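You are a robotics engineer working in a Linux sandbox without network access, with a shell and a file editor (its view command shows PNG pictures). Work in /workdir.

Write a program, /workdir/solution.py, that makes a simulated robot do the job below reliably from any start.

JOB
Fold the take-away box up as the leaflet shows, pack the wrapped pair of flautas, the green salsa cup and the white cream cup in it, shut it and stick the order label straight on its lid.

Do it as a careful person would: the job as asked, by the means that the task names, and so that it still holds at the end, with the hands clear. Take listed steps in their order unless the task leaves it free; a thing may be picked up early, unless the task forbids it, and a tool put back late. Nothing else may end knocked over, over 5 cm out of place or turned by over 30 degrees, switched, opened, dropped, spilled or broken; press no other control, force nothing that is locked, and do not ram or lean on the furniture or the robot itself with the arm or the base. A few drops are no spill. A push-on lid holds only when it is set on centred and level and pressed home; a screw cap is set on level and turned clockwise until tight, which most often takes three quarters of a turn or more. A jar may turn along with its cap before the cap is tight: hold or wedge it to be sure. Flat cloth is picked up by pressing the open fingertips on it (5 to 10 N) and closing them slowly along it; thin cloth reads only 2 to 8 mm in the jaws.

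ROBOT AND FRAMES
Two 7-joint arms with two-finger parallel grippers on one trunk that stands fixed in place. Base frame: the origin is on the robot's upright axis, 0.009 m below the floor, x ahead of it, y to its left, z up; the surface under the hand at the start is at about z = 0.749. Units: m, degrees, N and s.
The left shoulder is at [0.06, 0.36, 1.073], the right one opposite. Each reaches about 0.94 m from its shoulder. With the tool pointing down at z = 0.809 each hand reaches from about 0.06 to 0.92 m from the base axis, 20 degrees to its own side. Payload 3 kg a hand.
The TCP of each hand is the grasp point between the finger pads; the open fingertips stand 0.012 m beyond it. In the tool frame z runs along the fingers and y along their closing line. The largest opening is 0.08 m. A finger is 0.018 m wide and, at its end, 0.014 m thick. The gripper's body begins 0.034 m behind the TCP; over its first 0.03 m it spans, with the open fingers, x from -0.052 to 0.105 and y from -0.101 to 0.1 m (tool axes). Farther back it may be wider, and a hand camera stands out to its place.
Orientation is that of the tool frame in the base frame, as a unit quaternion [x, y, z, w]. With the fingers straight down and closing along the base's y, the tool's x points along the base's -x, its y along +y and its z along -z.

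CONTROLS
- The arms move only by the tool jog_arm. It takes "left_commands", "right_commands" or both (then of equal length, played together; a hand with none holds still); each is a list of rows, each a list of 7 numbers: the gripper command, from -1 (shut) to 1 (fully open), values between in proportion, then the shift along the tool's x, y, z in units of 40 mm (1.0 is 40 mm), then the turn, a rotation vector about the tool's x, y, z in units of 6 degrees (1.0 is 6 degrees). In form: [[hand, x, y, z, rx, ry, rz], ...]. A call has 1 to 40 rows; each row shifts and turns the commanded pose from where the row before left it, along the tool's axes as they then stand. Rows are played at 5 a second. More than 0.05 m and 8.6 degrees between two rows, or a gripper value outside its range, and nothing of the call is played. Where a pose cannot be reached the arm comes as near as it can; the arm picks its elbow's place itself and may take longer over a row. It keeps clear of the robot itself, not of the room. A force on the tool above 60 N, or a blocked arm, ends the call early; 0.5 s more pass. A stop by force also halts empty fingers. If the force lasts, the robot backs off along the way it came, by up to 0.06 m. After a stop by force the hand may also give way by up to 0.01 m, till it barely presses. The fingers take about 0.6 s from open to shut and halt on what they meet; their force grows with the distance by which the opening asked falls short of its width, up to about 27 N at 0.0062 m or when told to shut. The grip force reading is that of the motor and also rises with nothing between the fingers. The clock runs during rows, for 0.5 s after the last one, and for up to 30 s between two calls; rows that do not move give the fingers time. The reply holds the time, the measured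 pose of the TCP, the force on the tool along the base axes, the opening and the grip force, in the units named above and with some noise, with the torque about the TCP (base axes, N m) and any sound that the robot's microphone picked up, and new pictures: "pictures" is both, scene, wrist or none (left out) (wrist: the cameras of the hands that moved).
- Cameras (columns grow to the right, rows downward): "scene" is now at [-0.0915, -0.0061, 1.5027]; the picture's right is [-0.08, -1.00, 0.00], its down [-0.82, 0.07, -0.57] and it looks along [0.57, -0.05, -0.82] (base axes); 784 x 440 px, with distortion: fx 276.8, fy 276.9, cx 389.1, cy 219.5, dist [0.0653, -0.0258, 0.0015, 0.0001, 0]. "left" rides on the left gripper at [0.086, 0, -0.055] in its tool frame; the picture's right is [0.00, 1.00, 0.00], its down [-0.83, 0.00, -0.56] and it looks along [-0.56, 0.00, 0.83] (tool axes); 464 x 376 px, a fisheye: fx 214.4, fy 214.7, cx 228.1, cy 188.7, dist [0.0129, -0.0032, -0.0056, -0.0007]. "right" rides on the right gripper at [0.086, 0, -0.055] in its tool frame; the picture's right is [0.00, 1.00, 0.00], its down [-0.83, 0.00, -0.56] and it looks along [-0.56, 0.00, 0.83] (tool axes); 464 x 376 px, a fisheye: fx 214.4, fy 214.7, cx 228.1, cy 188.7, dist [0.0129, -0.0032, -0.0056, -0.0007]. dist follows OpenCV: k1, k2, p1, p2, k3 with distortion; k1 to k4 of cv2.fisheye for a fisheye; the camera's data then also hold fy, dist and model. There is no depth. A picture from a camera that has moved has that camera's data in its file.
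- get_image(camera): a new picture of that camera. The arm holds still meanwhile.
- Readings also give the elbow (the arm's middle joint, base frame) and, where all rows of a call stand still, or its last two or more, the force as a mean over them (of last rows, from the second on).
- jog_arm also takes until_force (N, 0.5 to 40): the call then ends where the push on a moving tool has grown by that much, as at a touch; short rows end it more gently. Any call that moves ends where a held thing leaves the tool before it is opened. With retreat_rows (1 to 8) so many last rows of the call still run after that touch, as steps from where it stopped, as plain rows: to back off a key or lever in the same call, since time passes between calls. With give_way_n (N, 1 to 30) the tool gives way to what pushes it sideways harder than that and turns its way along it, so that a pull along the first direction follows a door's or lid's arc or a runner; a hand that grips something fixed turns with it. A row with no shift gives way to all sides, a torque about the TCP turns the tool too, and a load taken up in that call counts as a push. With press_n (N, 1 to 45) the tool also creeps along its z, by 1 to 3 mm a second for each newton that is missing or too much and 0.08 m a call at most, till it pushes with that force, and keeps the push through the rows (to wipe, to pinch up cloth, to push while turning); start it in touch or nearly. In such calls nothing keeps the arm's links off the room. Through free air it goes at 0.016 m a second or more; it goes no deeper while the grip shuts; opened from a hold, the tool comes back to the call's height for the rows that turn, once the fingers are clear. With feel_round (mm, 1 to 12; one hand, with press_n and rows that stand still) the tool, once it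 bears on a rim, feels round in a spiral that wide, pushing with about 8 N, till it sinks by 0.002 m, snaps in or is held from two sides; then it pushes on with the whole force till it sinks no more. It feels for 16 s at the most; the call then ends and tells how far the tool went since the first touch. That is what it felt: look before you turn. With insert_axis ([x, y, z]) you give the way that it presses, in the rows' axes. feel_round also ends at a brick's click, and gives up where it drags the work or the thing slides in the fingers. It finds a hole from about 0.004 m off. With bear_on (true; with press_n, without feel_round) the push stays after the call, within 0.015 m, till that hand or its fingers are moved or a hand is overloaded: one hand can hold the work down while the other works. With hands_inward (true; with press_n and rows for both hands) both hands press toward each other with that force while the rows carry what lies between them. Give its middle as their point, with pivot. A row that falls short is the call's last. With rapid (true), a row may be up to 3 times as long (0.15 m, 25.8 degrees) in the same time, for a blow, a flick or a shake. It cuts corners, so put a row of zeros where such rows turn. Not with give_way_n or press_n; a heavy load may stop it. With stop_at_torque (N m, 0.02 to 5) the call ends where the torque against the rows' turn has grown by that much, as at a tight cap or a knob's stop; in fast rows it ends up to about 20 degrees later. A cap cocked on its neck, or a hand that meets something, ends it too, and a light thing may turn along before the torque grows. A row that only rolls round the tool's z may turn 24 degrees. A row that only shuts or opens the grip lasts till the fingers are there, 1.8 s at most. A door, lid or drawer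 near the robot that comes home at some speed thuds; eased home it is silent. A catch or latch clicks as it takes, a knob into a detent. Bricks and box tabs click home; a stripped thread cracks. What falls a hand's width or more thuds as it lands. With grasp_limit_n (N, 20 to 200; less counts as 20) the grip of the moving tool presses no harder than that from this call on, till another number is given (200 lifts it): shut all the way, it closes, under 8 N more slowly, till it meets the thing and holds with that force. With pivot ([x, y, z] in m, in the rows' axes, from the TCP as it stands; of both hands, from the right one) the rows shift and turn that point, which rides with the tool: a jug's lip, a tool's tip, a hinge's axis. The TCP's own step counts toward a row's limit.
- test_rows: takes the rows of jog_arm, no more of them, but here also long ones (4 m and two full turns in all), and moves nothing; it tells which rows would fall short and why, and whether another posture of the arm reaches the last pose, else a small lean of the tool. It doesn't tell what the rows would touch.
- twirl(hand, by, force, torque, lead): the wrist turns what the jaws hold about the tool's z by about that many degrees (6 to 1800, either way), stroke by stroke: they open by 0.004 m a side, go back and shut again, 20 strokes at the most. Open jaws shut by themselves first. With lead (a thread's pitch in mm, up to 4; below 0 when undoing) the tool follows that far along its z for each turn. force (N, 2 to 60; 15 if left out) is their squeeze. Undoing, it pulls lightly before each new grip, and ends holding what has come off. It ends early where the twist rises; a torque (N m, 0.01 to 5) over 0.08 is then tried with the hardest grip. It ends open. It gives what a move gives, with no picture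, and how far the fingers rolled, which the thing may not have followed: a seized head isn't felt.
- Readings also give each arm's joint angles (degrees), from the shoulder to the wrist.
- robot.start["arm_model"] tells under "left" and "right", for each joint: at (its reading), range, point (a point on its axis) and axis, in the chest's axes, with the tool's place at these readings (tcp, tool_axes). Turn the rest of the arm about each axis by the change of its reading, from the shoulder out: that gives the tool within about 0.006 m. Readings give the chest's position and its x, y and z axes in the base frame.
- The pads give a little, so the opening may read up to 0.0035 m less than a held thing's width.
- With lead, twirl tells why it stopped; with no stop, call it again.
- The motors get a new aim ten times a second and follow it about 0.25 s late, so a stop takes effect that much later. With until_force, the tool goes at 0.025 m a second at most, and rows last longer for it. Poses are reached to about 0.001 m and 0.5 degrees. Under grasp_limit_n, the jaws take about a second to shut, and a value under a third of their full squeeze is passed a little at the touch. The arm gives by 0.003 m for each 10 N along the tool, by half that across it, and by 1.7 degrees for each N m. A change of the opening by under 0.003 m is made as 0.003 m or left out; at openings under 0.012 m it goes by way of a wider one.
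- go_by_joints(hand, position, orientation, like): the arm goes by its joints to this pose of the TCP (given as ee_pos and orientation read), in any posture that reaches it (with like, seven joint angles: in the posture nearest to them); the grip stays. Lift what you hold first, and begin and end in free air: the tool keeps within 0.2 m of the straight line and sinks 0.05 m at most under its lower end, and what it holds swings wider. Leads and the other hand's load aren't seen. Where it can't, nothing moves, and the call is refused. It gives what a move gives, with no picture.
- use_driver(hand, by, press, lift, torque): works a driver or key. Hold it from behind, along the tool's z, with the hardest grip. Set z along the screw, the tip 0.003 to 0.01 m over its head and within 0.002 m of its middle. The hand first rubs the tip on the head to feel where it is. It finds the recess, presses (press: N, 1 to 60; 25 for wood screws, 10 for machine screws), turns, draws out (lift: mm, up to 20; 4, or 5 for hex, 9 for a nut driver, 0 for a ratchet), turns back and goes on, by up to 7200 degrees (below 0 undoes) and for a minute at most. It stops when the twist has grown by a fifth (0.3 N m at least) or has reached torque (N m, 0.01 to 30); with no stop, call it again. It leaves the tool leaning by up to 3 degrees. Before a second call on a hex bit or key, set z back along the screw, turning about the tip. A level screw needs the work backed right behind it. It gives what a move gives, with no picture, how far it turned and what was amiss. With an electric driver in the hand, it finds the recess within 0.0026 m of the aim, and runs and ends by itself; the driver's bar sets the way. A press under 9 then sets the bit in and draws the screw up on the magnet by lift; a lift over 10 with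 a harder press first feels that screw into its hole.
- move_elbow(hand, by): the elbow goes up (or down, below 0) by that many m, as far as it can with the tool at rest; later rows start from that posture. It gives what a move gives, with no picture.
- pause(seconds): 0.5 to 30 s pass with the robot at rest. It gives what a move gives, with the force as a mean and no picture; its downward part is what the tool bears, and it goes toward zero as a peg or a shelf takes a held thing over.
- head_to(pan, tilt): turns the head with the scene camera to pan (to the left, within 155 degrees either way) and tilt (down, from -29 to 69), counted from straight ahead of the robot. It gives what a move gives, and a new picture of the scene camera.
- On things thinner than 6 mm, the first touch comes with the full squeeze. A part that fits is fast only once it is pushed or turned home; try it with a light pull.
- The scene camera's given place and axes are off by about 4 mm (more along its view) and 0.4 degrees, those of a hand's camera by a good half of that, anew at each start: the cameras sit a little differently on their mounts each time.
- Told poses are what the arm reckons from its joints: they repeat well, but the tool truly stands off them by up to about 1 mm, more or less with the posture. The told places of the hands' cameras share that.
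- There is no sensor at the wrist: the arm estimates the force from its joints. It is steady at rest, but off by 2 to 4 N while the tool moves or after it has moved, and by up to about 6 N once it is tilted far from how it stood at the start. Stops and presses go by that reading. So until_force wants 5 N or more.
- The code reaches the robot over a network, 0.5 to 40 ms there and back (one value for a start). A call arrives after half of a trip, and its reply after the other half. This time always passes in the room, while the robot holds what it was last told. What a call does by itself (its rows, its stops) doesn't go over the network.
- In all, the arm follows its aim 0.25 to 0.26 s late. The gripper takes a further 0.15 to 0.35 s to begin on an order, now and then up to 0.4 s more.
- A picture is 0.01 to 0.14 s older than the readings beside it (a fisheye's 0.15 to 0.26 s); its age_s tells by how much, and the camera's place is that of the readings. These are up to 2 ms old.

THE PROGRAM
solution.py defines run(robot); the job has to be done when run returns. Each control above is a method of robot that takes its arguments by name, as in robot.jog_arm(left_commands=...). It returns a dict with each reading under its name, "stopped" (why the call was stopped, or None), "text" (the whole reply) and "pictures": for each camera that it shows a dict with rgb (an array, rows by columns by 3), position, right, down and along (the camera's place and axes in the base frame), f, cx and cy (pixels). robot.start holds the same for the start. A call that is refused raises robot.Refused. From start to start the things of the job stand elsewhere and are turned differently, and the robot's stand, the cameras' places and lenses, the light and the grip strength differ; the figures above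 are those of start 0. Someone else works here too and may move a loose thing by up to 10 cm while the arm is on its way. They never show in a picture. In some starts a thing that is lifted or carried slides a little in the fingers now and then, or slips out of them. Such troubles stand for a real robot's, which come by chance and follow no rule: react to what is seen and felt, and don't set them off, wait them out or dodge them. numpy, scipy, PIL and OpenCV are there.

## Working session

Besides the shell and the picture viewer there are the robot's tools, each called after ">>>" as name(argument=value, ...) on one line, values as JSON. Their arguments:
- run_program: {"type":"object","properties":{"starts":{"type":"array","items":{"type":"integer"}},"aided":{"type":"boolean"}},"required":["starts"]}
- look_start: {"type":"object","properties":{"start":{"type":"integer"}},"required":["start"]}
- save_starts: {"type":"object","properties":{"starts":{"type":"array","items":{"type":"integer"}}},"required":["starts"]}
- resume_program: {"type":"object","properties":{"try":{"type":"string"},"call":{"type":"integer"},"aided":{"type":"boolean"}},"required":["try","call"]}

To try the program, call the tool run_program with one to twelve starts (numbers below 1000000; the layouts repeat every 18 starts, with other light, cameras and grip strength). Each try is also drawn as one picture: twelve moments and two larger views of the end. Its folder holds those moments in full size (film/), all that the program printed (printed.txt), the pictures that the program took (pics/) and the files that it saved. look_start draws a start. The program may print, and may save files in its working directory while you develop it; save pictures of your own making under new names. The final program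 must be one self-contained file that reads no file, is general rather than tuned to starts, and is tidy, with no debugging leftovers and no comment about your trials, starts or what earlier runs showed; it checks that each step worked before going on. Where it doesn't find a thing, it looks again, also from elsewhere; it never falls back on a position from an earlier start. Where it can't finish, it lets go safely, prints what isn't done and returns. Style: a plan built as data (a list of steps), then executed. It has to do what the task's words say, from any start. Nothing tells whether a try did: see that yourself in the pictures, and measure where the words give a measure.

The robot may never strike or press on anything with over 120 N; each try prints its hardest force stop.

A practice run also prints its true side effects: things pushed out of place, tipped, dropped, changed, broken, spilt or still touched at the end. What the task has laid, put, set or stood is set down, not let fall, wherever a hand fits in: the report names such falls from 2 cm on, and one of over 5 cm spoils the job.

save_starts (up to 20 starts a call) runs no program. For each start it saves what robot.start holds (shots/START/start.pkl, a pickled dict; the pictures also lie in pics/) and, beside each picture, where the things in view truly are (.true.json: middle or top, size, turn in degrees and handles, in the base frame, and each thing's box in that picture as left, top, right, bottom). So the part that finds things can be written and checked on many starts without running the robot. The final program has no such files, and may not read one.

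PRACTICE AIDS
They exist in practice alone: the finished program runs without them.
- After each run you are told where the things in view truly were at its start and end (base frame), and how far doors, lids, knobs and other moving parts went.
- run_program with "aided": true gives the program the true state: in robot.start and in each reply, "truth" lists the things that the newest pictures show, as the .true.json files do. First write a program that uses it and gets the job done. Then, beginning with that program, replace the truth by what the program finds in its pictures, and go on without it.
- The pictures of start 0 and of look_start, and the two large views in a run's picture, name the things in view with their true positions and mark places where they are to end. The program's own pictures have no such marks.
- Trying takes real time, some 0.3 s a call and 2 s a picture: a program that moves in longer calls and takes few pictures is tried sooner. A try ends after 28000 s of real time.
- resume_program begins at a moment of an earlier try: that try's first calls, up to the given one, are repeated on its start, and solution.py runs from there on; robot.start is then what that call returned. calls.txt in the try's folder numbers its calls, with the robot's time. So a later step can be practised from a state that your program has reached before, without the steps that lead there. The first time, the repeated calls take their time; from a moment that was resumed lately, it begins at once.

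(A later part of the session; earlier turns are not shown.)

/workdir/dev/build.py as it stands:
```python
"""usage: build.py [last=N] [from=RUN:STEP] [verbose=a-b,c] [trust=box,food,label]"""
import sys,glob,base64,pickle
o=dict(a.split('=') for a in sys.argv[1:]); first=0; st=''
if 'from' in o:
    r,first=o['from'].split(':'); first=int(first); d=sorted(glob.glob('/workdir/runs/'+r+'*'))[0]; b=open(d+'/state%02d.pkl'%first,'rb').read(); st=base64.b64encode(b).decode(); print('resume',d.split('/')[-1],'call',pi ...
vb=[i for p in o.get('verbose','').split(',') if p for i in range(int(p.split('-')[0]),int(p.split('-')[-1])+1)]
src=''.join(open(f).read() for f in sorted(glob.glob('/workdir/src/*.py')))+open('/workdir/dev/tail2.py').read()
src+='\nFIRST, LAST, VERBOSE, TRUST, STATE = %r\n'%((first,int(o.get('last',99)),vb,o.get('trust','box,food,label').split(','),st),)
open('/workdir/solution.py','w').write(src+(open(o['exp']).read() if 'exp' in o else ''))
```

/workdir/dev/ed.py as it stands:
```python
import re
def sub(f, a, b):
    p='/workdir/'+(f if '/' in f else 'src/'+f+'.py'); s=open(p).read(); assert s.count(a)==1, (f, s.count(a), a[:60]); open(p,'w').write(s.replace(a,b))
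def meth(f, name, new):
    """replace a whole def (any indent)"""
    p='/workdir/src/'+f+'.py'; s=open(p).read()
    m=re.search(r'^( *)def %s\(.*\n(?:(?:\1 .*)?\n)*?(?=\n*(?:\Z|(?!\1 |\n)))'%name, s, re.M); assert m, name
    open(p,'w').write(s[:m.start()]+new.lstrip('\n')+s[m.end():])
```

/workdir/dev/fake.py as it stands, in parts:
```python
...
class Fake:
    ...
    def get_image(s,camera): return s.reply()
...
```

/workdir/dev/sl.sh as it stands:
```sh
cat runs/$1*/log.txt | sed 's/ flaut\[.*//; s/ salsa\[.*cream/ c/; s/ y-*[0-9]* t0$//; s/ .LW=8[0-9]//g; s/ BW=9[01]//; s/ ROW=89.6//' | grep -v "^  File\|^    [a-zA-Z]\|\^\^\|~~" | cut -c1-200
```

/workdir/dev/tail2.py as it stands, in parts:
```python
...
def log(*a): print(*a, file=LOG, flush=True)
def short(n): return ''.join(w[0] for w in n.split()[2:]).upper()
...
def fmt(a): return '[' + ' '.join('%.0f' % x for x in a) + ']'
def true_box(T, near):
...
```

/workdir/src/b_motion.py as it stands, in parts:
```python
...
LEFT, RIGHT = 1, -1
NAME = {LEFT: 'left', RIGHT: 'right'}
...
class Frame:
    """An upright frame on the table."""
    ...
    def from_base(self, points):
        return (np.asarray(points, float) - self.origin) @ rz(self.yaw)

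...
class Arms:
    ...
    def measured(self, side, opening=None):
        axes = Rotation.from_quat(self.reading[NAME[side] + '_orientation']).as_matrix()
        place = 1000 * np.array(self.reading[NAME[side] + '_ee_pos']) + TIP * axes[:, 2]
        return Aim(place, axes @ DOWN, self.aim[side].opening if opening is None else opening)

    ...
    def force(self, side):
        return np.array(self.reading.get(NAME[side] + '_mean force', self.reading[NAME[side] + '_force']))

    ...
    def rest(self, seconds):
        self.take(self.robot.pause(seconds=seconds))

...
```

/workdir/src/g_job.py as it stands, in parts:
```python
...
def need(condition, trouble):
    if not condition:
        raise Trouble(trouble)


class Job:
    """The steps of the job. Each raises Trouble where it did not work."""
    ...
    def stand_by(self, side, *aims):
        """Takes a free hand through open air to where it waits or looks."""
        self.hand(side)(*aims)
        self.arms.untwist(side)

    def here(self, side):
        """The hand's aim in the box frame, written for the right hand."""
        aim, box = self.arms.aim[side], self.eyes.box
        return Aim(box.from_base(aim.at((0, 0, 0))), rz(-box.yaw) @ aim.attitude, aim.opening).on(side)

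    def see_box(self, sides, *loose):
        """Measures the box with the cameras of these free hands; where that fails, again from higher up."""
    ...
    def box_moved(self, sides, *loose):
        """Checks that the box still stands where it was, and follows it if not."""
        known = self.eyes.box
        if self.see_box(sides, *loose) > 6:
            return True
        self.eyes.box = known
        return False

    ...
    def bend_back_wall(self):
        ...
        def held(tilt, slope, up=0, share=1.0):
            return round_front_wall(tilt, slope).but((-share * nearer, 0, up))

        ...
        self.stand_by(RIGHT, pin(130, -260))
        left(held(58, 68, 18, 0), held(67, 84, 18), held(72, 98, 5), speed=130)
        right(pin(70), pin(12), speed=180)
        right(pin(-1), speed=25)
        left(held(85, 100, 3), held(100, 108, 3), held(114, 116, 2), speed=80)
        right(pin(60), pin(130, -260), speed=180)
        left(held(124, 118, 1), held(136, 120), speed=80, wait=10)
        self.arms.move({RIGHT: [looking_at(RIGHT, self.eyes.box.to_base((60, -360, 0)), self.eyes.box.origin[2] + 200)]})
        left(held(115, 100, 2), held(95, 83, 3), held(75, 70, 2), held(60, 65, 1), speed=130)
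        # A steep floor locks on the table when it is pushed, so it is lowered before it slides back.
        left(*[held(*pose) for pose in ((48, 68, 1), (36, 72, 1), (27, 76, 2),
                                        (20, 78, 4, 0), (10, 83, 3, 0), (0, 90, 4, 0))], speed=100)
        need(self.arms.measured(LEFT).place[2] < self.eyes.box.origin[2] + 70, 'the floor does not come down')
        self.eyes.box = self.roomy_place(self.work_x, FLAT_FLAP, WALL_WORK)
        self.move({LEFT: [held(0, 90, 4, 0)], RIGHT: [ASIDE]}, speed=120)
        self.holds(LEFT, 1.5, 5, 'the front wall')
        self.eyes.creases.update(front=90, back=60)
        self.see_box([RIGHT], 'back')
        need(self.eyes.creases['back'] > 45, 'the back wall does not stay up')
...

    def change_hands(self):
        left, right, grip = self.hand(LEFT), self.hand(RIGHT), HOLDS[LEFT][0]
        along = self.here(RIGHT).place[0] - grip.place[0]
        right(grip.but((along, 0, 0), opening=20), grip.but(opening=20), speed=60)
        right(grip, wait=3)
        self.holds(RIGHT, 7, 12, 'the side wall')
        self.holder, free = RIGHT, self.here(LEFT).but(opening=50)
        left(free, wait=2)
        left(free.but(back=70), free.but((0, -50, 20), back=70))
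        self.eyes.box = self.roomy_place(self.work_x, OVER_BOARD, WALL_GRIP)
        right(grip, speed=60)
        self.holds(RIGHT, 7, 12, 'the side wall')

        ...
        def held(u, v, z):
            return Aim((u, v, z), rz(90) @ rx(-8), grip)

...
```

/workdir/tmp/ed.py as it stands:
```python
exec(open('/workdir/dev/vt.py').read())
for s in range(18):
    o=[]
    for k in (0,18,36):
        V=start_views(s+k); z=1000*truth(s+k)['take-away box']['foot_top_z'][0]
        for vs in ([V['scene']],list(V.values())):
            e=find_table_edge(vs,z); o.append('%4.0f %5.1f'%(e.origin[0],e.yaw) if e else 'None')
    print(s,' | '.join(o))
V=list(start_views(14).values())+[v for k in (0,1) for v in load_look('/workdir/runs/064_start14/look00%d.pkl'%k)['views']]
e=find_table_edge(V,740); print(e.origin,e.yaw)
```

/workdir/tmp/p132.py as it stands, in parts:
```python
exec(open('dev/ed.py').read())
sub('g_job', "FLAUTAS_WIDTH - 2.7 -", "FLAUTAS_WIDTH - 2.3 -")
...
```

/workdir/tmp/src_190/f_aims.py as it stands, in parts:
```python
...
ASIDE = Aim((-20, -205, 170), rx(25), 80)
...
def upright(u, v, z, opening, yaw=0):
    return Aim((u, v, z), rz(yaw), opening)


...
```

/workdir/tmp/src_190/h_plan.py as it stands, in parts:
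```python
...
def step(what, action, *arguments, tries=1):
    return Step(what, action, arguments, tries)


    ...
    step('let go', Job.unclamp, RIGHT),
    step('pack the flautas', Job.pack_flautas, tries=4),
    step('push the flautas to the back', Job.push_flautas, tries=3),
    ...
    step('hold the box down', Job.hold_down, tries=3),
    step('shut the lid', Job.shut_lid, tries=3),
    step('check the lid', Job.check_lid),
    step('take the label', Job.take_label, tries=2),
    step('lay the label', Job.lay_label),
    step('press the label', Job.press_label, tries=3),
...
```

```bash
cd /workdir; grep -c "out of reach" runs/195*/log.txt; for s in 157 166 164; do echo "--- $s"; sh dev/sl.sh 195_start$s | awk '/^== 7/{p=1} p' | sed 's/ box\[[^]]*\]//' | tail -n +7 | head -20; done; sh dev/sl.sh 195_start164 | awk '/^== 3/{p=1} /^== 4/{p=0} p' | tail -6
```

```text
runs/195_start157/log.txt:0
runs/195_start164/log.txt:0
runs/195_start166/log.txt:1
--- 157
 t164 R[-9 -93 46] d[0 -2 1] w46.2 g3 F[2 -7 6]  :: y1 t0 BW=89 RIW=27 RWT=88 tab[34.3 38.5]
 t167 R[-9 -94 25] w28.2 g4  :: y1 t0 BW=89 RIW=54 RWT=99 tab[63.7 7.1]
 t170 R[-9 -96 28] w19.6 g21  :: y1 t1 BW=88 RWT=77 tab[78.9 4.5]
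 t171 R[-9 -96 28] d[1 -2 0] w11.0 g27 F[0 -6 3]  :: y1 t1 BW=87 RIW=106 RWT=74 tab[92.1 3.6]
 t173 R[-9 -95 28] d[-0 -2 -1] w9.7 g18 F[1 -6 1]  :: y1 t0 BW=88 RIW=108 RWT=73 tab[92.0 3.8]
 t175 R[-9 -95 12] d[2 -1 9] w9.9 g19 F[-2 -9 24] heard: click, click :: y1 t0 BW=88 RIW=100 RWT=80 tab[92.0 2.9]
 t176 R[-9 -95 8] d[2 -1 13] w9.9 g19 F[-5 -13 35]  :: y1 t0 BW=88 RIW=98 RWT=83 tab[92.1 2.6]
 t177 R[-9 -95 20] w9.9 g19 F[2 -5 4]  :: y1 t0 BW=88 RIW=97 RWT=83 tab[92.0 2.6]
 t178 R[-9 -94 21] w13.2 g3 F[0 -6 3]  :: y1 t0 BW=88 RIW=96 RWT=83 tab[90.9 2.6]
 t180 R[-9 -94 12] d[1 -1 8] w13.6 g6 F[-4 -8 23]  :: y1 t0 BW=88 tab[92.1 1.6]
 t181 R[-9 -94 19] w13.4 g4  :: y1 t0 BW=88 tab[92.0 1.6]
 t182 R[-9 -94 25] d[0 -2 -2] w24.9 g3 F[1 -6 -3]  :: y1 t1 BW=88 tab[90.9 1.7]
== 8 change hands @126
 t183 R[-32 -95 27] w19.8  :: y-0 t1 BW=87
 t185 R[-32 -95 27] w9.2 g65  :: y-0 t1 BW=87
 t186 R[-32 -95 27] w9.5 g34  :: y-0 t1 BW=87
 t188 L[-61 77 36] w50.2  :: y-0 t1 BW=87
 t189 L[-61 159 118] w50.2  :: y-0 t1 BW=88
 t191 R[-32 -95 27] w9.5 g33  :: y0 t0 BW=88
END y0 t0 BW=88
--- 166
 t154 R[-9 -93 46] d[0 -1 3] w46.2 g2 F[-2 -6 10]  :: y1 t0 BW=77 RBE=95 RIW=64 RWT=52 tab[36.8 40.2]
 t158 R[-9 -94 25] d[1 -2 2] w29.1 g4 F[-1 -6 8]  :: y1 t1 BW=81 RBE=92 RIW=98 RWT=56 tab[65.4 11.6]
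 t161 R[-9 -96 28] d[1 -2 -0] w16.8 g4 F[-2 -7 1]  :: y1 t1 BW=82 RIW=119 RWT=54 tab[85.1 6.2]
 t162 R[-9 -96 28] d[-0 -2 -1] w11.2 g16 F[-2 -6 -0]  :: y1 t0 BW=82 RIW=120 RWT=59 tab[92.0 5.2]
 t164 R[-9 -95 28] d[0 -2 -1] w9.9 g12  :: y1 t0 BW=82 RIW=120 RWT=60 tab[92.1 5.2]
 t166 R[-9 -95 12] d[2 -0 11] w10.1 g12 F[-5 -11 29]  :: y1 t0 BW=83 RIW=117 RWT=63 tab[92.0 4.8]
 t167 R[-9 -95 9] d[2 -0 13] w10.6 g13 F[-5 -12 36]  :: y1 t1 BW=83 RIW=108 RWT=73 tab[92.0 3.8]
 t168 R[-9 -95 17] d[2 -0 5] w10.4 g13 F[-0 -8 17]  :: y1 t1 BW=84 RIW=107 RWT=73 tab[92.0 3.7]
 t170 R[-9 -94 17] d[1 -0 4] w13.8 F[0 -6 12] heard: click, click :: y1 t0 BW=86 RIW=99 RWT=80 tab[90.9 2.9]
 t171 R[-9 -94 12] d[2 0 9] w14.2 g3 F[-2 -8 23]  :: y1 t0 BW=87 RIW=95 RWT=85 tab[92.1 2.3]
 t172 R[-9 -94 20] w14.1 g3 F[-0 -6 5]  :: y1 t0 BW=87 RIW=95 RWT=85 tab[92.1 2.3]
 t174 R[-9 -94 25] d[0 -2 -2] w25.0 g3 F[1 -7 -1]  :: y-0 t1 BW=87 RIW=95 RWT=84 tab[90.9 2.4]
== 8 change hands @125
 t175 R[-32 -95 27] w19.8  :: y-0 t1 BW=89 RIW=95 RWT=84
 t176 R[-32 -95 27] w9.4 g35  :: y-0 t1 BW=89 RIW=97 RWT=84
 t178 L[-63 77 36] w50.2  :: y-0 t1 BW=87 RIW=97 RWT=84
 t180 L[-63 159 118] w50.2  :: y-0 t1 BW=88 RIW=97 RWT=84
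 t181 R[-32 -95 27] w9.4 g36  :: y0 t1 BW=88 RIW=97 RWT=84
END y0 t1 BW=88 RIW=97 RWT=84
--- 164
 t161 R[-9 -93 46] d[0 -2 2] w46.2 F[-0 -8 5]  :: y1 t0 RIW=30 RWT=84 tab[34.3 39.2]
 t164 R[-9 -94 25] d[2 -2 5] w28.1 g6 F[-2 -10 12]  :: y1 t0 RIW=52 RWT=100 tab[61.9 8.0]
 t167 R[-9 -96 28] d[2 0 3] w22.2 g36 F[-1 -2 5]  :: y1 t0 BW=88 RIW=74 tab[73.0 4.6]
 t168 R[-9 -96 28] d[1 1 3] w20.7 g52 F[-1 -2 5]  :: y1 t0 BW=88 RIW=80 RWT=84 tab[74.8 4.6]
 t170 R[-9 -95 28] d[0 -2 2] w10.7 g29 F[-1 -9 5]  :: y1 t0 RIW=109 RWT=69 tab[89.6 4.2]
 t173 R[-9 -95 28] d[1 -2 2] w9.6 g24 F[-0 -12 8]  :: y1 t0 BW=89 RIW=106 RWT=74 tab[91.9 3.5]
 t174 R[-9 -95 12] d[1 -2 15] w10.0 g25 F[-8 -14 43] heard: click, click :: y1 t0 BW=89 RIW=99 RWT=82 tab[92.0 2.7]
 t176 R[-9 -95 14] d[1 -2 13] w9.6 g24 F[-5 -15 38]  :: y1 t0 BW=89 RIW=97 RWT=83 tab[92.1 2.6]
 t177 R[-9 -95 26] d[1 -2 0] w9.6 g24 F[2 -10 5]  :: y1 t0 BW=89 RIW=97 RWT=84 tab[92.0 2.5]
 t178 R[-9 -94 26] d[0 -2 -0] w13.3 g4 F[1 -9 2]  :: y1 t0 BW=89 RIW=96 RWT=83 tab[90.9 2.5]
 t180 R[-9 -94 16] d[1 -2 4] w13.3 g5 F[-1 -9 12]  :: y1 t0 RIW=94 RWT=85 tab[91.0 2.3]
 t181 R[-9 -94 20] d[1 -2 0] w13.7 g5 F[0 -10 4]  :: y1 t0 RIW=94 RWT=85 tab[91.0 2.3]
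 t182 R[-9 -94 25] d[0 -3 -2] w24.4 g5 F[4 -11 -5]  :: y1 t1 RIW=94 RWT=85 tab[90.9 2.3]
== 8 change hands @127
 t184 R[-32 -95 27] w20.4  :: y1 t0 RIW=94 RWT=85
 t185 R[-32 -95 27] w9.2 g60  :: y-0 t0 BW=88 RIW=95 RWT=85
 t187 R[-32 -95 27] w9.2 g37  :: y-0 t0 BW=88 RIW=95 RWT=85
 t189 L[-63 77 36] w50.0  :: y-0 t0 BW=89 RIW=95 RWT=85
 t190 L[-63 159 118] w50.0  :: y-0 t0 RIW=95 RWT=85
 t192 R[-32 -95 27] w9.2 g37  :: y0 t0 RIW=95 RWT=85
 t70 R[472 -594 950] w79.5  
 t73 L[-142 75 145] w3.0  
 t77 L[-62 75 45] d[-1 -2 -1] w3.0  
 t79 L[-62 75 45] w3.0 R[-20 -205 170] w79.5  
   look 6 right box[1 2 3] y-1 t1 BW=62 FW=88
   box [452 -208 -1] moved 2 err [ 0.7 -1.8  0.4] BW 61/62
```

```bash
cd /workdir && grep "out of reach" runs/195_start166/log.txt | cut -c1-260; grep -B3 -A3 "out of reach" runs/195_start166/log.txt | cut -c1-120; head -30 tmp/exp153.py; tail -4 runs/190_start157/calls.txt; tail -2 runs/190_start166/calls.txt; ls runs/195_start166 | grep state
```

```text
 t66 L[170 75 121] d[-6 3 7] w2.9 left hand out of reach, approached as far as the arm can: row 1 (row 1: joint 1 at its end (1 is at the shoulder); short by 0.009 m and 1.0 degrees) 
 t59 R[275 -62 -1] d[-1 1 4] w0.0 F[-2 -1 11]  
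 t61 L[129 75 152] d[1 0 2] w2.9 F[1 -1 6]  
 t63 R[275 -260 130] w0.0  
 t66 L[170 75 121] d[-6 3 7] w2.9 left hand out of reach, approached as far as the arm can: row 1 (row 1: joint 1 at its
 t69 R[453 -383 945] w79.5  
 t72 L[-17 75 145] d[-0 -1 -2] w2.9  
 t74 L[-62 75 45] w2.9  

def run(robot):
    job = Job(robot); A = job.arms
    def see(tag):
        r = robot.get_image(camera='left'); m = A.measured(LEFT)
        t = [t for t in r.get('truth', []) if 'salsa' in t['name']]
        log(tag, 't%.1f' % A.reading['t'], 'w%.2f g%.1f' % (A.width(LEFT), A.squeeze(LEFT)), t and ((1000 * np.array(t[0]['centre']) - m.place) @ m.attitude, t[0]['tilt']), [l for l in A.reading['text'].split('\n') if not l.startswith(('left', 'right_', 'chest', 'head', 't:'))])
    m = A.measured(LEFT); spot = Frame(*m.place, lean_and_yaw(m.attitude, LEFT)[1]); hand = job.hand(LEFT, spot)
    see('start')
    for w in (53.9, 52.9, 51.9, 50.9, 49.9, 48.9):
        grip = job.close_softly(hand, upright(0, 0, 1, w)); see('closed %.2f' % grip)
        hand(upright(0, 0, 9, grip), speed=20); hand(upright(0, 0, 30, grip), speed=60, wait=5); see('   up')
        hand(upright(0, 0, 9, grip), speed=40); hand(upright(0, 0, 2, grip), speed=15); hand(upright(0, 0, 1, 75), wait=3)
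    hand(upright(0, 0, 60, 75))
510 755.6 s jog_arm
511 756.6 s pause
512 756.6 s get_image
513 756.6 s get_image
527 802.0 s get_image
528 802.1 s get_image
state00.pkl
state01.pkl
state02.pkl
state03.pkl
state04.pkl
state05.pkl
state06.pkl
state07.pkl
state08.pkl
```

```bash
cd /workdir && python - <<'EOF'
exec(open('dev/ed.py').read())
sub('g_job', "held(95, 83, 3), held(75, 70, 2), held(60, 65, 1), speed=130)", "held(95, 81, 3), held(75, 66, 2), held(60, 62, 1), speed=130)")
sub('g_job', "((48, 68, 1), (36, 72, 1)", "((48, 67, 1), (36, 72, 1)")
EOF
cat > tmp/exp157.py <<'EOF'

def run(robot):
    job = Job(robot); A, E = job.arms, job.eyes
    def truth():
        T = {}
        for c in ('left', 'right'):
            T.update({t['name']: t for t in robot.get_image(camera=c).get('truth', [])})
        return T
    T = truth(); b = T['take-away box']
    E.box = true_box(T, Frame(0, 0, 1000 * b['centre'][2] - 1.3, 0))[0]
    def see(tag):
        T = truth(); m = job.eyes.box.from_base(A.measured(LEFT).place)
        ang = {short(t['name']): t['now'] for t in T.values() if 'now' in t}
        log(tag, m, 'F', fmt(A.force(LEFT)), {k: ang.get(k) for k in ('RWT', 'RIW', 'LWT', 'LIW', 'BW', 'FW', 'L')}, [l for l in A.reading['text'].split('\n') if l.startswith(('heard'))])
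    hand = job.hand(LEFT)
    see('start')
    for v in (96, -96):
        hand(upright(0, v, 130, 0, 90)); hand(upright(0, v, 78, 0, 90), speed=100)
        hand(upright(0, v, 58, 0, 90), speed=15, until_force=8); see('touch')
        for z in (63, 61, 59, 57):
            hand(upright(0, v, z, 0, 90), speed=15, wait=2); see('z%d' % z)
        hand(upright(0, v, 78, 0, 90), speed=20); see('off')
        hand(upright(0, v, 130, 0, 90)); A.rest(10); see('later')
    hand(upright(0, -40, 150, 80)); A.rest(20); see('end')
EOF
python dev/build.py trust= exp=tmp/exp157.py
```

```text
(no output)
```

>>> resume_program(try="190_start157", call=513, aided=true)

```text
start 157: the program ran to its end; ended at 831 s after 59 calls; force stops 0; side effects: none; picture: runs/196_start157/film.png
truly, at the start (base frame, m): take-away box middle [0.533, 0.114, 0.746], turned -134.0 degrees; wrapped pair of flautas middle [0.5, 0.517, 0.765], turned -22.0 degrees; take-away box inside top [0.536, 0.111, 0.748], turned -134.0 degrees; green salsa cup middle [0.428, 0.447, 0.765], turned -22.0 degrees; white cream cup middle [0.502, 0.417, 0.765], turned -22.0 degrees; order label middle [0.533, -0.37, 0.82], turned -63.0 degrees; take-away box back wall middle [0.6, 0.05, 0.746], turned to -0.0 degrees (shut 90.0, open 0.0); take-away box right back ear middle [0.515, -0.038, 0.746], turned to 0.0 degrees (shut 90.0, open 0.0); take-away box right outer wall middle [0.443, 0.02, 0.746], turned to 0.0 degrees (shut 90.0, open 0.0); take-away box lid middle [0.666, -0.013, 0.746], turned to 0.0 degrees (shut 90.0, open 0.0); take-away box right lid wing middle [0.591, -0.094, 0.746], turned to 0.0 degrees (shut 90.0, open 0.0); take-away box right wall top middle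 [0.419, -0.006, 0.746], turned to 0.0 degrees (shut 90.0, open 0.0); take-away box right inner wall middle [0.396, -0.03, 0.746], turned to 0.0 degrees (shut 90.0, open 0.0); take-away box left back ear middle [0.684, 0.139, 0.746], turned to 0.0 degrees (shut 90.0, open 0.0); take-away box front wall middle [0.466, 0.178, 0.746], turned to 0.0 degrees (shut 90.0, open 0.0); take-away box right front ear middle [0.382, 0.088, 0.746], turned to -0.0 degrees (shut 90.0, open 0.0)
truly, at the end (base frame, m): order label middle [0.458, -0.01, 0.809], turned -91.0 degrees; take-away box lid middle [0.458, 0.024, 0.807], turned to 91.5 degrees (shut 90.0, open 0.0); take-away box left wall top middle [0.457, 0.119, 0.81], turned to 90.2 degrees (shut 90.0, open 0.0); take-away box left lid wing middle [0.458, 0.111, 0.784], turned to 88.9 degrees (shut 90.0, open 0.0); take-away box left inner wall middle [0.457, 0.115, 0.778], turned to 89.3 degrees (shut 90.0, open 0.0); take-away box left outer wall middle [0.457, 0.123, 0.778], turned to 89.6 degrees (shut 90.0, open 0.0); take-away box tuck flap middle [0.399, 0.024, 0.777], turned to 88.1 degrees (shut 90.0, open 0.0); take-away box front wall middle [0.395, 0.024, 0.778], turned to 89.4 degrees (shut 90.0, open 0.0); take-away box right wall top middle [0.457, -0.071, 0.811], turned to 73.4 degrees (shut 90.0, open 0.0); take-away box right lid wing middle [0.458, -0.063, 0.784], turned to 89.1 degrees (shut 90.0, open 0.0); take-away box right inner wall middle [0.457, -0.067, 0.78], turned to 105.7 degrees (shut 90.0, open 0.0); take-away box right outer wall middle [0.457, -0.074, 0.778], turned to 89.8 degrees (shut 90.0, open 0.0); label feeder middle [0.556, -0.358, 0.782], turned -63.0 degrees; pink prep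 board middle [0.48, 0.468, 0.749], turned -22.0 degrees
truly, parts that move: take-away box back wall turns from 90 (shut) to 0 (open) degrees: -0 at the start, -0 to 135.5 on the way, 90.7 at the end; take-away box right back ear turns from 90 (shut) to 0 (open) degrees: 0 at the start, 0 to 128.4 on the way, 89.6 at the end; take-away box right outer wall turns from 90 (shut) to 0 (open) degrees: 0 at the start, 0 to 90.9 on the way, 89.8 at the end; take-away box lid turns from 90 (shut) to 0 (open) degrees: 0 at the start, -99.4 to 91.5 on the way, 91.5 at the end; take-away box right lid wing turns from 90 (shut) to 0 (open) degrees: 0 at the start, -2 to 148 on the way, 89.1 at the end; take-away box right wall top turns from 90 (shut) to 0 (open) degrees: 0 at the start, 0 to 79.7 on the way, 73.4 at the end; take-away box right inner wall turns from 90 (shut) to 0 (open) degrees: 0 at the start, 0 to 119 on the way, 105.7 at the end; take-away box left back ear turns from 90 (shut) to 0 (open) degrees: 0 at the start, 0 to 134.2 on the way, 89.5 at the end
```

```bash
cd /workdir && cat runs/196*/log.txt | sed "s/'//g"
```

```text
start [ 69.1  38.9 200.7] F [-1 -0 -1] {RWT: 73.4, RIW: 105.7, LWT: 90.0, LIW: None, BW: 90.7, FW: None, L: 91.5} []
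touch [  0.6 -95.9 105.4] F [-1 1 1] {RWT: 73.4, RIW: 105.7, LWT: None, LIW: None, BW: 90.7, FW: 89.4, L: 91.5} []
z63 [  0.6 -95.9 105.4] F [-1 1 1] {RWT: 73.4, RIW: 105.7, LWT: None, LIW: None, BW: 90.7, FW: 89.4, L: 91.5} []
z61 [  0.6 -95.9 105.4] F [-1 1 1] {RWT: 73.4, RIW: 105.7, LWT: None, LIW: None, BW: 90.7, FW: 89.4, L: 91.5} []
z59 [  0.6 -95.9 105.4] F [-1 1 1] {RWT: 73.4, RIW: 105.7, LWT: None, LIW: None, BW: 90.7, FW: 89.4, L: 91.5} []
z57 [  0.6 -95.9 105.4] F [-1 1 1] {RWT: 73.4, RIW: 105.7, LWT: None, LIW: None, BW: 90.7, FW: 89.4, L: 91.5} []
off [  0.1 -96.8 126.5] F [0 1 -2] {RWT: 73.4, RIW: 105.7, LWT: None, LIW: None, BW: 90.7, FW: 89.4, L: 91.5} []
later [ -0.8 -93.6 169.1] F [2 0 -20] {RWT: 73.4, RIW: 105.7, LWT: None, LIW: None, BW: 90.7, FW: 89.4, L: 91.5} []
touch [-0.3 96.1 66.8] F [-1 1 1] {RWT: None, RIW: None, LWT: 90.1, LIW: 89.3, BW: 90.7, FW: 89.4, L: 91.5} []
z63 [-0.2 95.7 66.6] F [-4 1 11] {RWT: None, RIW: None, LWT: 90.1, LIW: 89.3, BW: 90.7, FW: 89.4, L: 91.5} []
z61 [-0.2 95.4 66.4] F [-6 2 16] {RWT: None, RIW: None, LWT: 90.1, LIW: 89.3, BW: 90.7, FW: 89.4, L: 91.5} []
z59 [-0.2 95.5 66.3] F [-6 1 18] {RWT: None, RIW: None, LWT: 90.1, LIW: 89.3, BW: 90.7, FW: 89.4, L: 91.5} []
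z57 [-0.2 95.4 66.3] F [-8 2 23] {RWT: None, RIW: None, LWT: 90.1, LIW: 89.3, BW: 90.7, FW: 89.4, L: 91.5} []
off [-0.3 96.1 78.2] F [-1 -0 -3] {RWT: None, RIW: None, LWT: 90.2, LIW: 89.3, BW: 90.7, FW: 89.4, L: 91.5} []
later [  0.8  96.9 130.1] F [-0 1 -2] {RWT: None, RIW: None, LWT: 90.2, LIW: 89.3, BW: 90.7, FW: 89.4, L: 91.5} []
end [  0.4  40.2 150.7] F [-0 1 -0] {RWT: None, RIW: None, LWT: 90.2, LIW: 89.3, BW: 90.7, FW: 89.4, L: 91.5} []
```

```bash
cd /workdir && python - <<'EOF'
s=open('tmp/exp157.py').read()
s=s[:s.index("    def see(tag)")]+'''    def see(tag, h=RIGHT):
        T = truth(); m = job.eyes.box.from_base(A.measured(h).place)
        ang = {short(t['name']): t['now'] for t in T.values() if 'now' in t}
        log(tag, m, 'F', fmt(A.force(h)), {k: ang.get(k) for k in ('RWT', 'RIW', 'ROW', 'BW', 'FW', 'L')}, [l[:150] for l in A.reading['text'].split('\\n') if l.startswith(('heard')) or 'reach' in l])
    job.stand_by(LEFT, ASIDE)
    hand = job.hand(RIGHT); v = -96
    hand(upright(0, v, 130, 0, 90)); hand(upright(0, v, 78, 0, 90), speed=100)
    hand(upright(0, v, 58, 0, 90), speed=15, until_force=8); see('touch')
    for z in (63, 61, 59, 57):
        hand(upright(0, v, z, 0, 90), speed=15, wait=2); see('z%d' % z)
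    hand(upright(0, v, 78, 0, 90), speed=20); see('off')
    hand(upright(0, v, 130, 0, 90)); A.rest(10); see('later')
    hand(ASIDE); A.rest(20); see('end')
'''
open('tmp/exp157.py','w').write(s)
EOF
python dev/build.py trust= exp=tmp/exp157.py
```

```text
(no output)
```

>>> resume_program(try="190_start157", call=513, aided=true)

```text
start 157: the program crashed; ended at 757 s after 2 calls; force stops 0; side effects: none; picture: runs/197_start157/film.png
truly, at the start (base frame, m): take-away box middle [0.533, 0.114, 0.746], turned -134.0 degrees; wrapped pair of flautas middle [0.5, 0.517, 0.765], turned -22.0 degrees; take-away box inside top [0.536, 0.111, 0.748], turned -134.0 degrees; green salsa cup middle [0.428, 0.447, 0.765], turned -22.0 degrees; white cream cup middle [0.502, 0.417, 0.765], turned -22.0 degrees; order label middle [0.533, -0.37, 0.82], turned -63.0 degrees; take-away box back wall middle [0.6, 0.05, 0.746], turned to -0.0 degrees (shut 90.0, open 0.0); take-away box right back ear middle [0.515, -0.038, 0.746], turned to 0.0 degrees (shut 90.0, open 0.0); take-away box right outer wall middle [0.443, 0.02, 0.746], turned to 0.0 degrees (shut 90.0, open 0.0); take-away box lid middle [0.666, -0.013, 0.746], turned to 0.0 degrees (shut 90.0, open 0.0); take-away box right lid wing middle [0.591, -0.094, 0.746], turned to 0.0 degrees (shut 90.0, open 0.0); take-away box right wall top middle [0.419, -0.006, 0.746], turned to 0.0 degrees (shut 90.0, open 0.0); take-away box right inner wall middle [0.396, -0.03, 0.746], turned to 0.0 degrees (shut 90.0, open 0.0); take-away box left back ear middle [0.684, 0.139, 0.746], turned to 0.0 degrees (shut 90.0, open 0.0); take-away box front wall middle [0.466, 0.178, 0.746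], turned to 0.0 degrees (shut 90.0, open 0.0); take-away box right front ear middle [0.382, 0.088, 0.746], turned to -0.0 degrees (shut 90.0, open 0.0)
truly, at the end (base frame, m): order label middle [0.458, -0.01, 0.809], turned -91.0 degrees; take-away box right wall top middle [0.457, -0.071, 0.811], turned to 73.4 degrees (shut 90.0, open 0.0); take-away box lid middle [0.458, 0.024, 0.807], turned to 91.5 degrees (shut 90.0, open 0.0); take-away box left wall top middle [0.457, 0.119, 0.81], turned to 90.0 degrees (shut 90.0, open 0.0); take-away box back wall middle [0.518, 0.024, 0.778], turned to 90.7 degrees (shut 90.0, open 0.0); take-away box right outer wall middle [0.457, -0.074, 0.778], turned to 89.8 degrees (shut 90.0, open 0.0); take-away box right inner wall middle [0.457, -0.067, 0.78], turned to 105.7 degrees (shut 90.0, open 0.0); take-away box left inner wall middle [0.457, 0.115, 0.778], turned to 89.3 degrees (shut 90.0, open 0.0); take-away box left outer wall middle [0.457, 0.123, 0.778], turned to 89.6 degrees (shut 90.0, open 0.0); take-away box tuck flap middle [0.398, 0.024, 0.777], turned to 88.1 degrees (shut 90.0, open 0.0); take-away box front wall middle [0.395, 0.024, 0.778], turned to 89.4 degrees (shut 90.0, open 0.0); label feeder middle [0.556, -0.358, 0.782], turned -63.0 degrees; box leaflet middle [0.944, 0.131, 0.878], turned -86.0 degrees
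truly, parts that move: take-away box back wall turns from 90 (shut) to 0 (open) degrees: -0 at the start, -0 to 90.7 on the way, 90.7 at the end; take-away box right back ear turns from 90 (shut) to 0 (open) degrees: 0 at the start, 0 to 0 on the way, 0 at the end; take-away box right outer wall turns from 90 (shut) to 0 (open) degrees: 0 at the start, 0 to 89.8 on the way, 89.8 at the end; take-away box lid turns from 90 (shut) to 0 (open) degrees: 0 at the start, 0 to 91.5 on the way, 91.5 at the end; take-away box right lid wing turns from 90 (shut) to 0 (open) degrees: 0 at the start, 0 to 0 on the way, 0 at the end; take-away box right wall top turns from 90 (shut) to 0 (open) degrees: 0 at the start, 0 to 73.4 on the way, 73.4 at the end; take-away box right inner wall turns from 90 (shut) to 0 (open) degrees: 0 at the start, 0 to 105.7 on the way, 105.7 at the end; take-away box left back ear turns from 90 (shut) to 0 (open) degrees: 0 at the start, 0 to 0 on the way, 0 at the end
Traceback (most recent call last):
  File "solution.py", line 1932, in run
    T = truth(); b = T['take-away box']
                     ~^^^^^^^^^^^^^^^^^
KeyError: 'take-away box'
```

```bash
cd /workdir && cat runs/197*/log.txt | sed "s/'//g"
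```

```text
(no output)
```

```bash
cd /workdir && python - <<'EOF'
s=open('tmp/exp157.py').read()
a=s.index("    T = truth(); b ="); b=s.index("    def see(")
s=s[:a]+"    E.box = Frame(457, 24.4, 745.3, 0)\n"+s[b:]
open('tmp/exp157.py','w').write(s)
EOF
python dev/build.py trust= exp=tmp/exp157.py
```

```text
(no output)
```

>>> resume_program(try="190_start157", call=513, aided=true)

```text
start 157: the program ran to its end; ended at 809 s after 29 calls; force stops 0; side effects: none; picture: runs/198_start157/film.png
truly, at the start (base frame, m): take-away box middle [0.533, 0.114, 0.746], turned -134.0 degrees; wrapped pair of flautas middle [0.5, 0.517, 0.765], turned -22.0 degrees; take-away box inside top [0.536, 0.111, 0.748], turned -134.0 degrees; green salsa cup middle [0.428, 0.447, 0.765], turned -22.0 degrees; white cream cup middle [0.502, 0.417, 0.765], turned -22.0 degrees; order label middle [0.533, -0.37, 0.82], turned -63.0 degrees; take-away box back wall middle [0.6, 0.05, 0.746], turned to -0.0 degrees (shut 90.0, open 0.0); take-away box right back ear middle [0.515, -0.038, 0.746], turned to 0.0 degrees (shut 90.0, open 0.0); take-away box right outer wall middle [0.443, 0.02, 0.746], turned to 0.0 degrees (shut 90.0, open 0.0); take-away box lid middle [0.666, -0.013, 0.746], turned to 0.0 degrees (shut 90.0, open 0.0); take-away box right lid wing middle [0.591, -0.094, 0.746], turned to 0.0 degrees (shut 90.0, open 0.0); take-away box right wall top middle [0.419, -0.006, 0.746], turned to 0.0 degrees (shut 90.0, open 0.0); take-away box right inner wall middle [0.396, -0.03, 0.746], turned to 0.0 degrees (shut 90.0, open 0.0); take-away box left back ear middle [0.684, 0.139, 0.746], turned to 0.0 degrees (shut 90.0,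 open 0.0); take-away box front wall middle [0.466, 0.178, 0.746], turned to 0.0 degrees (shut 90.0, open 0.0); take-away box right front ear middle [0.382, 0.088, 0.746], turned to -0.0 degrees (shut 90.0, open 0.0)
truly, at the end (base frame, m): order label middle [0.458, -0.01, 0.809], turned -91.0 degrees; take-away box right wall top middle [0.457, -0.071, 0.81], turned to 87.3 degrees (shut 90.0, open 0.0); take-away box left wall top middle [0.457, 0.119, 0.81], turned to 90.0 degrees (shut 90.0, open 0.0); take-away box right outer wall middle [0.457, -0.074, 0.778], turned to 89.6 degrees (shut 90.0, open 0.0); take-away box left outer wall middle [0.457, 0.123, 0.778], turned to 89.6 degrees (shut 90.0, open 0.0); take-away box right lid wing middle [0.458, -0.063, 0.784], turned to 89.1 degrees (shut 90.0, open 0.0); take-away box left lid wing middle [0.458, 0.111, 0.784], turned to 89.1 degrees (shut 90.0, open 0.0); take-away box right inner wall middle [0.457, -0.067, 0.779], turned to 92.1 degrees (shut 90.0, open 0.0); take-away box left inner wall middle [0.457, 0.115, 0.778], turned to 89.3 degrees (shut 90.0, open 0.0); take-away box lid middle [0.458, 0.024, 0.807], turned to 91.5 degrees (shut 90.0, open 0.0); label feeder middle [0.556, -0.358, 0.782], turned -63.0 degrees; take-away box front wall middle [0.395, 0.024, 0.778], turned to 89.4 degrees (shut 90.0, open 0.0); take-away box tuck flap middle [0.399, 0.024, 0.777], turned to 88.1 degrees (shut 90.0, open 0.0); pink prep board middle [0.48, 0.468, 0.749], turned -22.0 degrees
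truly, parts that move: take-away box back wall turns from 90 (shut) to 0 (open) degrees: -0 at the start, -0 to 90.7 on the way, 90.7 at the end; take-away box right back ear turns from 90 (shut) to 0 (open) degrees: 0 at the start, 0 to 0 on the way, 0 at the end; take-away box right outer wall turns from 90 (shut) to 0 (open) degrees: 0 at the start, 0 to 90.4 on the way, 89.6 at the end; take-away box lid turns from 90 (shut) to 0 (open) degrees: 0 at the start, 0 to 91.5 on the way, 91.5 at the end; take-away box right lid wing turns from 90 (shut) to 0 (open) degrees: 0 at the start, 0 to 89.1 on the way, 89.1 at the end; take-away box right wall top turns from 90 (shut) to 0 (open) degrees: 0 at the start, 0 to 88.3 on the way, 87.3 at the end; take-away box right inner wall turns from 90 (shut) to 0 (open) degrees: 0 at the start, 0 to 105.7 on the way, 92.1 at the end; take-away box left back ear turns from 90 (shut) to 0 (open) degrees: 0 at the start, 0 to 0 on the way, 0 at the end
```

```bash
cd /workdir && cat runs/198*/log.txt | sed "s/'//g"
```

```text
touch [  0.1 -96.1  67.6] F [0 -1 1] {RWT: 73.7, RIW: 105.4, ROW: 89.8, BW: 90.7, FW: 89.4, L: 91.5} []
z63 [ -0.1 -95.4  67.2] F [-3 -2 10] {RWT: 73.7, RIW: 105.4, ROW: 90.4, BW: 90.7, FW: 89.4, L: 91.5} []
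z61 [  0.  -95.1  66.7] F [-4 -3 15] {RWT: 77.7, RIW: 101.8, ROW: 90.4, BW: 90.7, FW: 89.4, L: 91.5} []
z59 [  0.1 -95.   65.8] F [-6 -2 19] {RWT: 86.5, RIW: 93.9, ROW: 90.4, BW: 90.7, FW: 89.4, L: 91.5} []
z57 [  0.1 -94.9  65.6] F [-7 -3 23] {RWT: 88.3, RIW: 92.1, ROW: 90.4, BW: 90.7, FW: 89.4, L: 91.5} []
off [ -0.4 -95.5  78.2] F [-0 -0 -0] {RWT: 87.3, RIW: 92.1, ROW: 89.6, BW: 90.7, FW: 89.4, L: 91.5} []
later [ -0.2 -95.7 129.6] F [-0 -0 1] {RWT: 87.3, RIW: 92.1, ROW: 89.6, BW: 90.7, FW: 89.4, L: 91.5} []
end [ -20.1 -204.3  170. ] F [1 -2 -2] {RWT: 87.3, RIW: 92.1, ROW: 89.6, BW: 90.7, FW: 89.4, L: 91.5} []
```

```bash
cd /workdir && python - <<'EOF'
exec(open('dev/ed.py').read())
sub('g_job', """    def change_hands(self):""", """    def press_wall(self, side):
        \"\"\"Presses the tabs home from the top of their wall, which the ears inside it tend to lift.\"\"\"
        def tips(z):
            return upright(-10, -97, z, 0)

        hand = self.hand(side)
        self.stand_by(side, ASIDE)
        self.see_box(NAME, 'lid')
        hand(tips(120), tips(95))
        need(not self.box_moved(NAME), 'the box has been moved')
        hand(tips(78), speed=80)
        touched = hand(tips(56), speed=15, until_force=8)
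        need(touched and self.here(side).place[2] < 73, f'the {NAME[side]} hand misses the wall')
        hand(tips(57), speed=15, wait=3)
        hand(tips(78), speed=20)
        self.stand_by(side, tips(120), ASIDE)

    def change_hands(self):""")
sub('h_plan', """    step('pack the flautas',""", """    step('press the right tabs home', Job.press_wall, RIGHT, tries=3),
    step('press the left tabs home', Job.press_wall, LEFT, tries=3),
    step('pack the flautas',""")
sub('h_plan', """    step('shut the lid', Job.shut_lid, tries=3),
""", """    step('shut the lid', Job.shut_lid, tries=3),
    step('press the right tabs home', Job.press_wall, RIGHT, tries=3),
    step('press the left tabs home', Job.press_wall, LEFT, tries=3),
""")
EOF
python dev/build.py last=40 verbose=24-25,37-38 trust=
```

```text
(no output)
```

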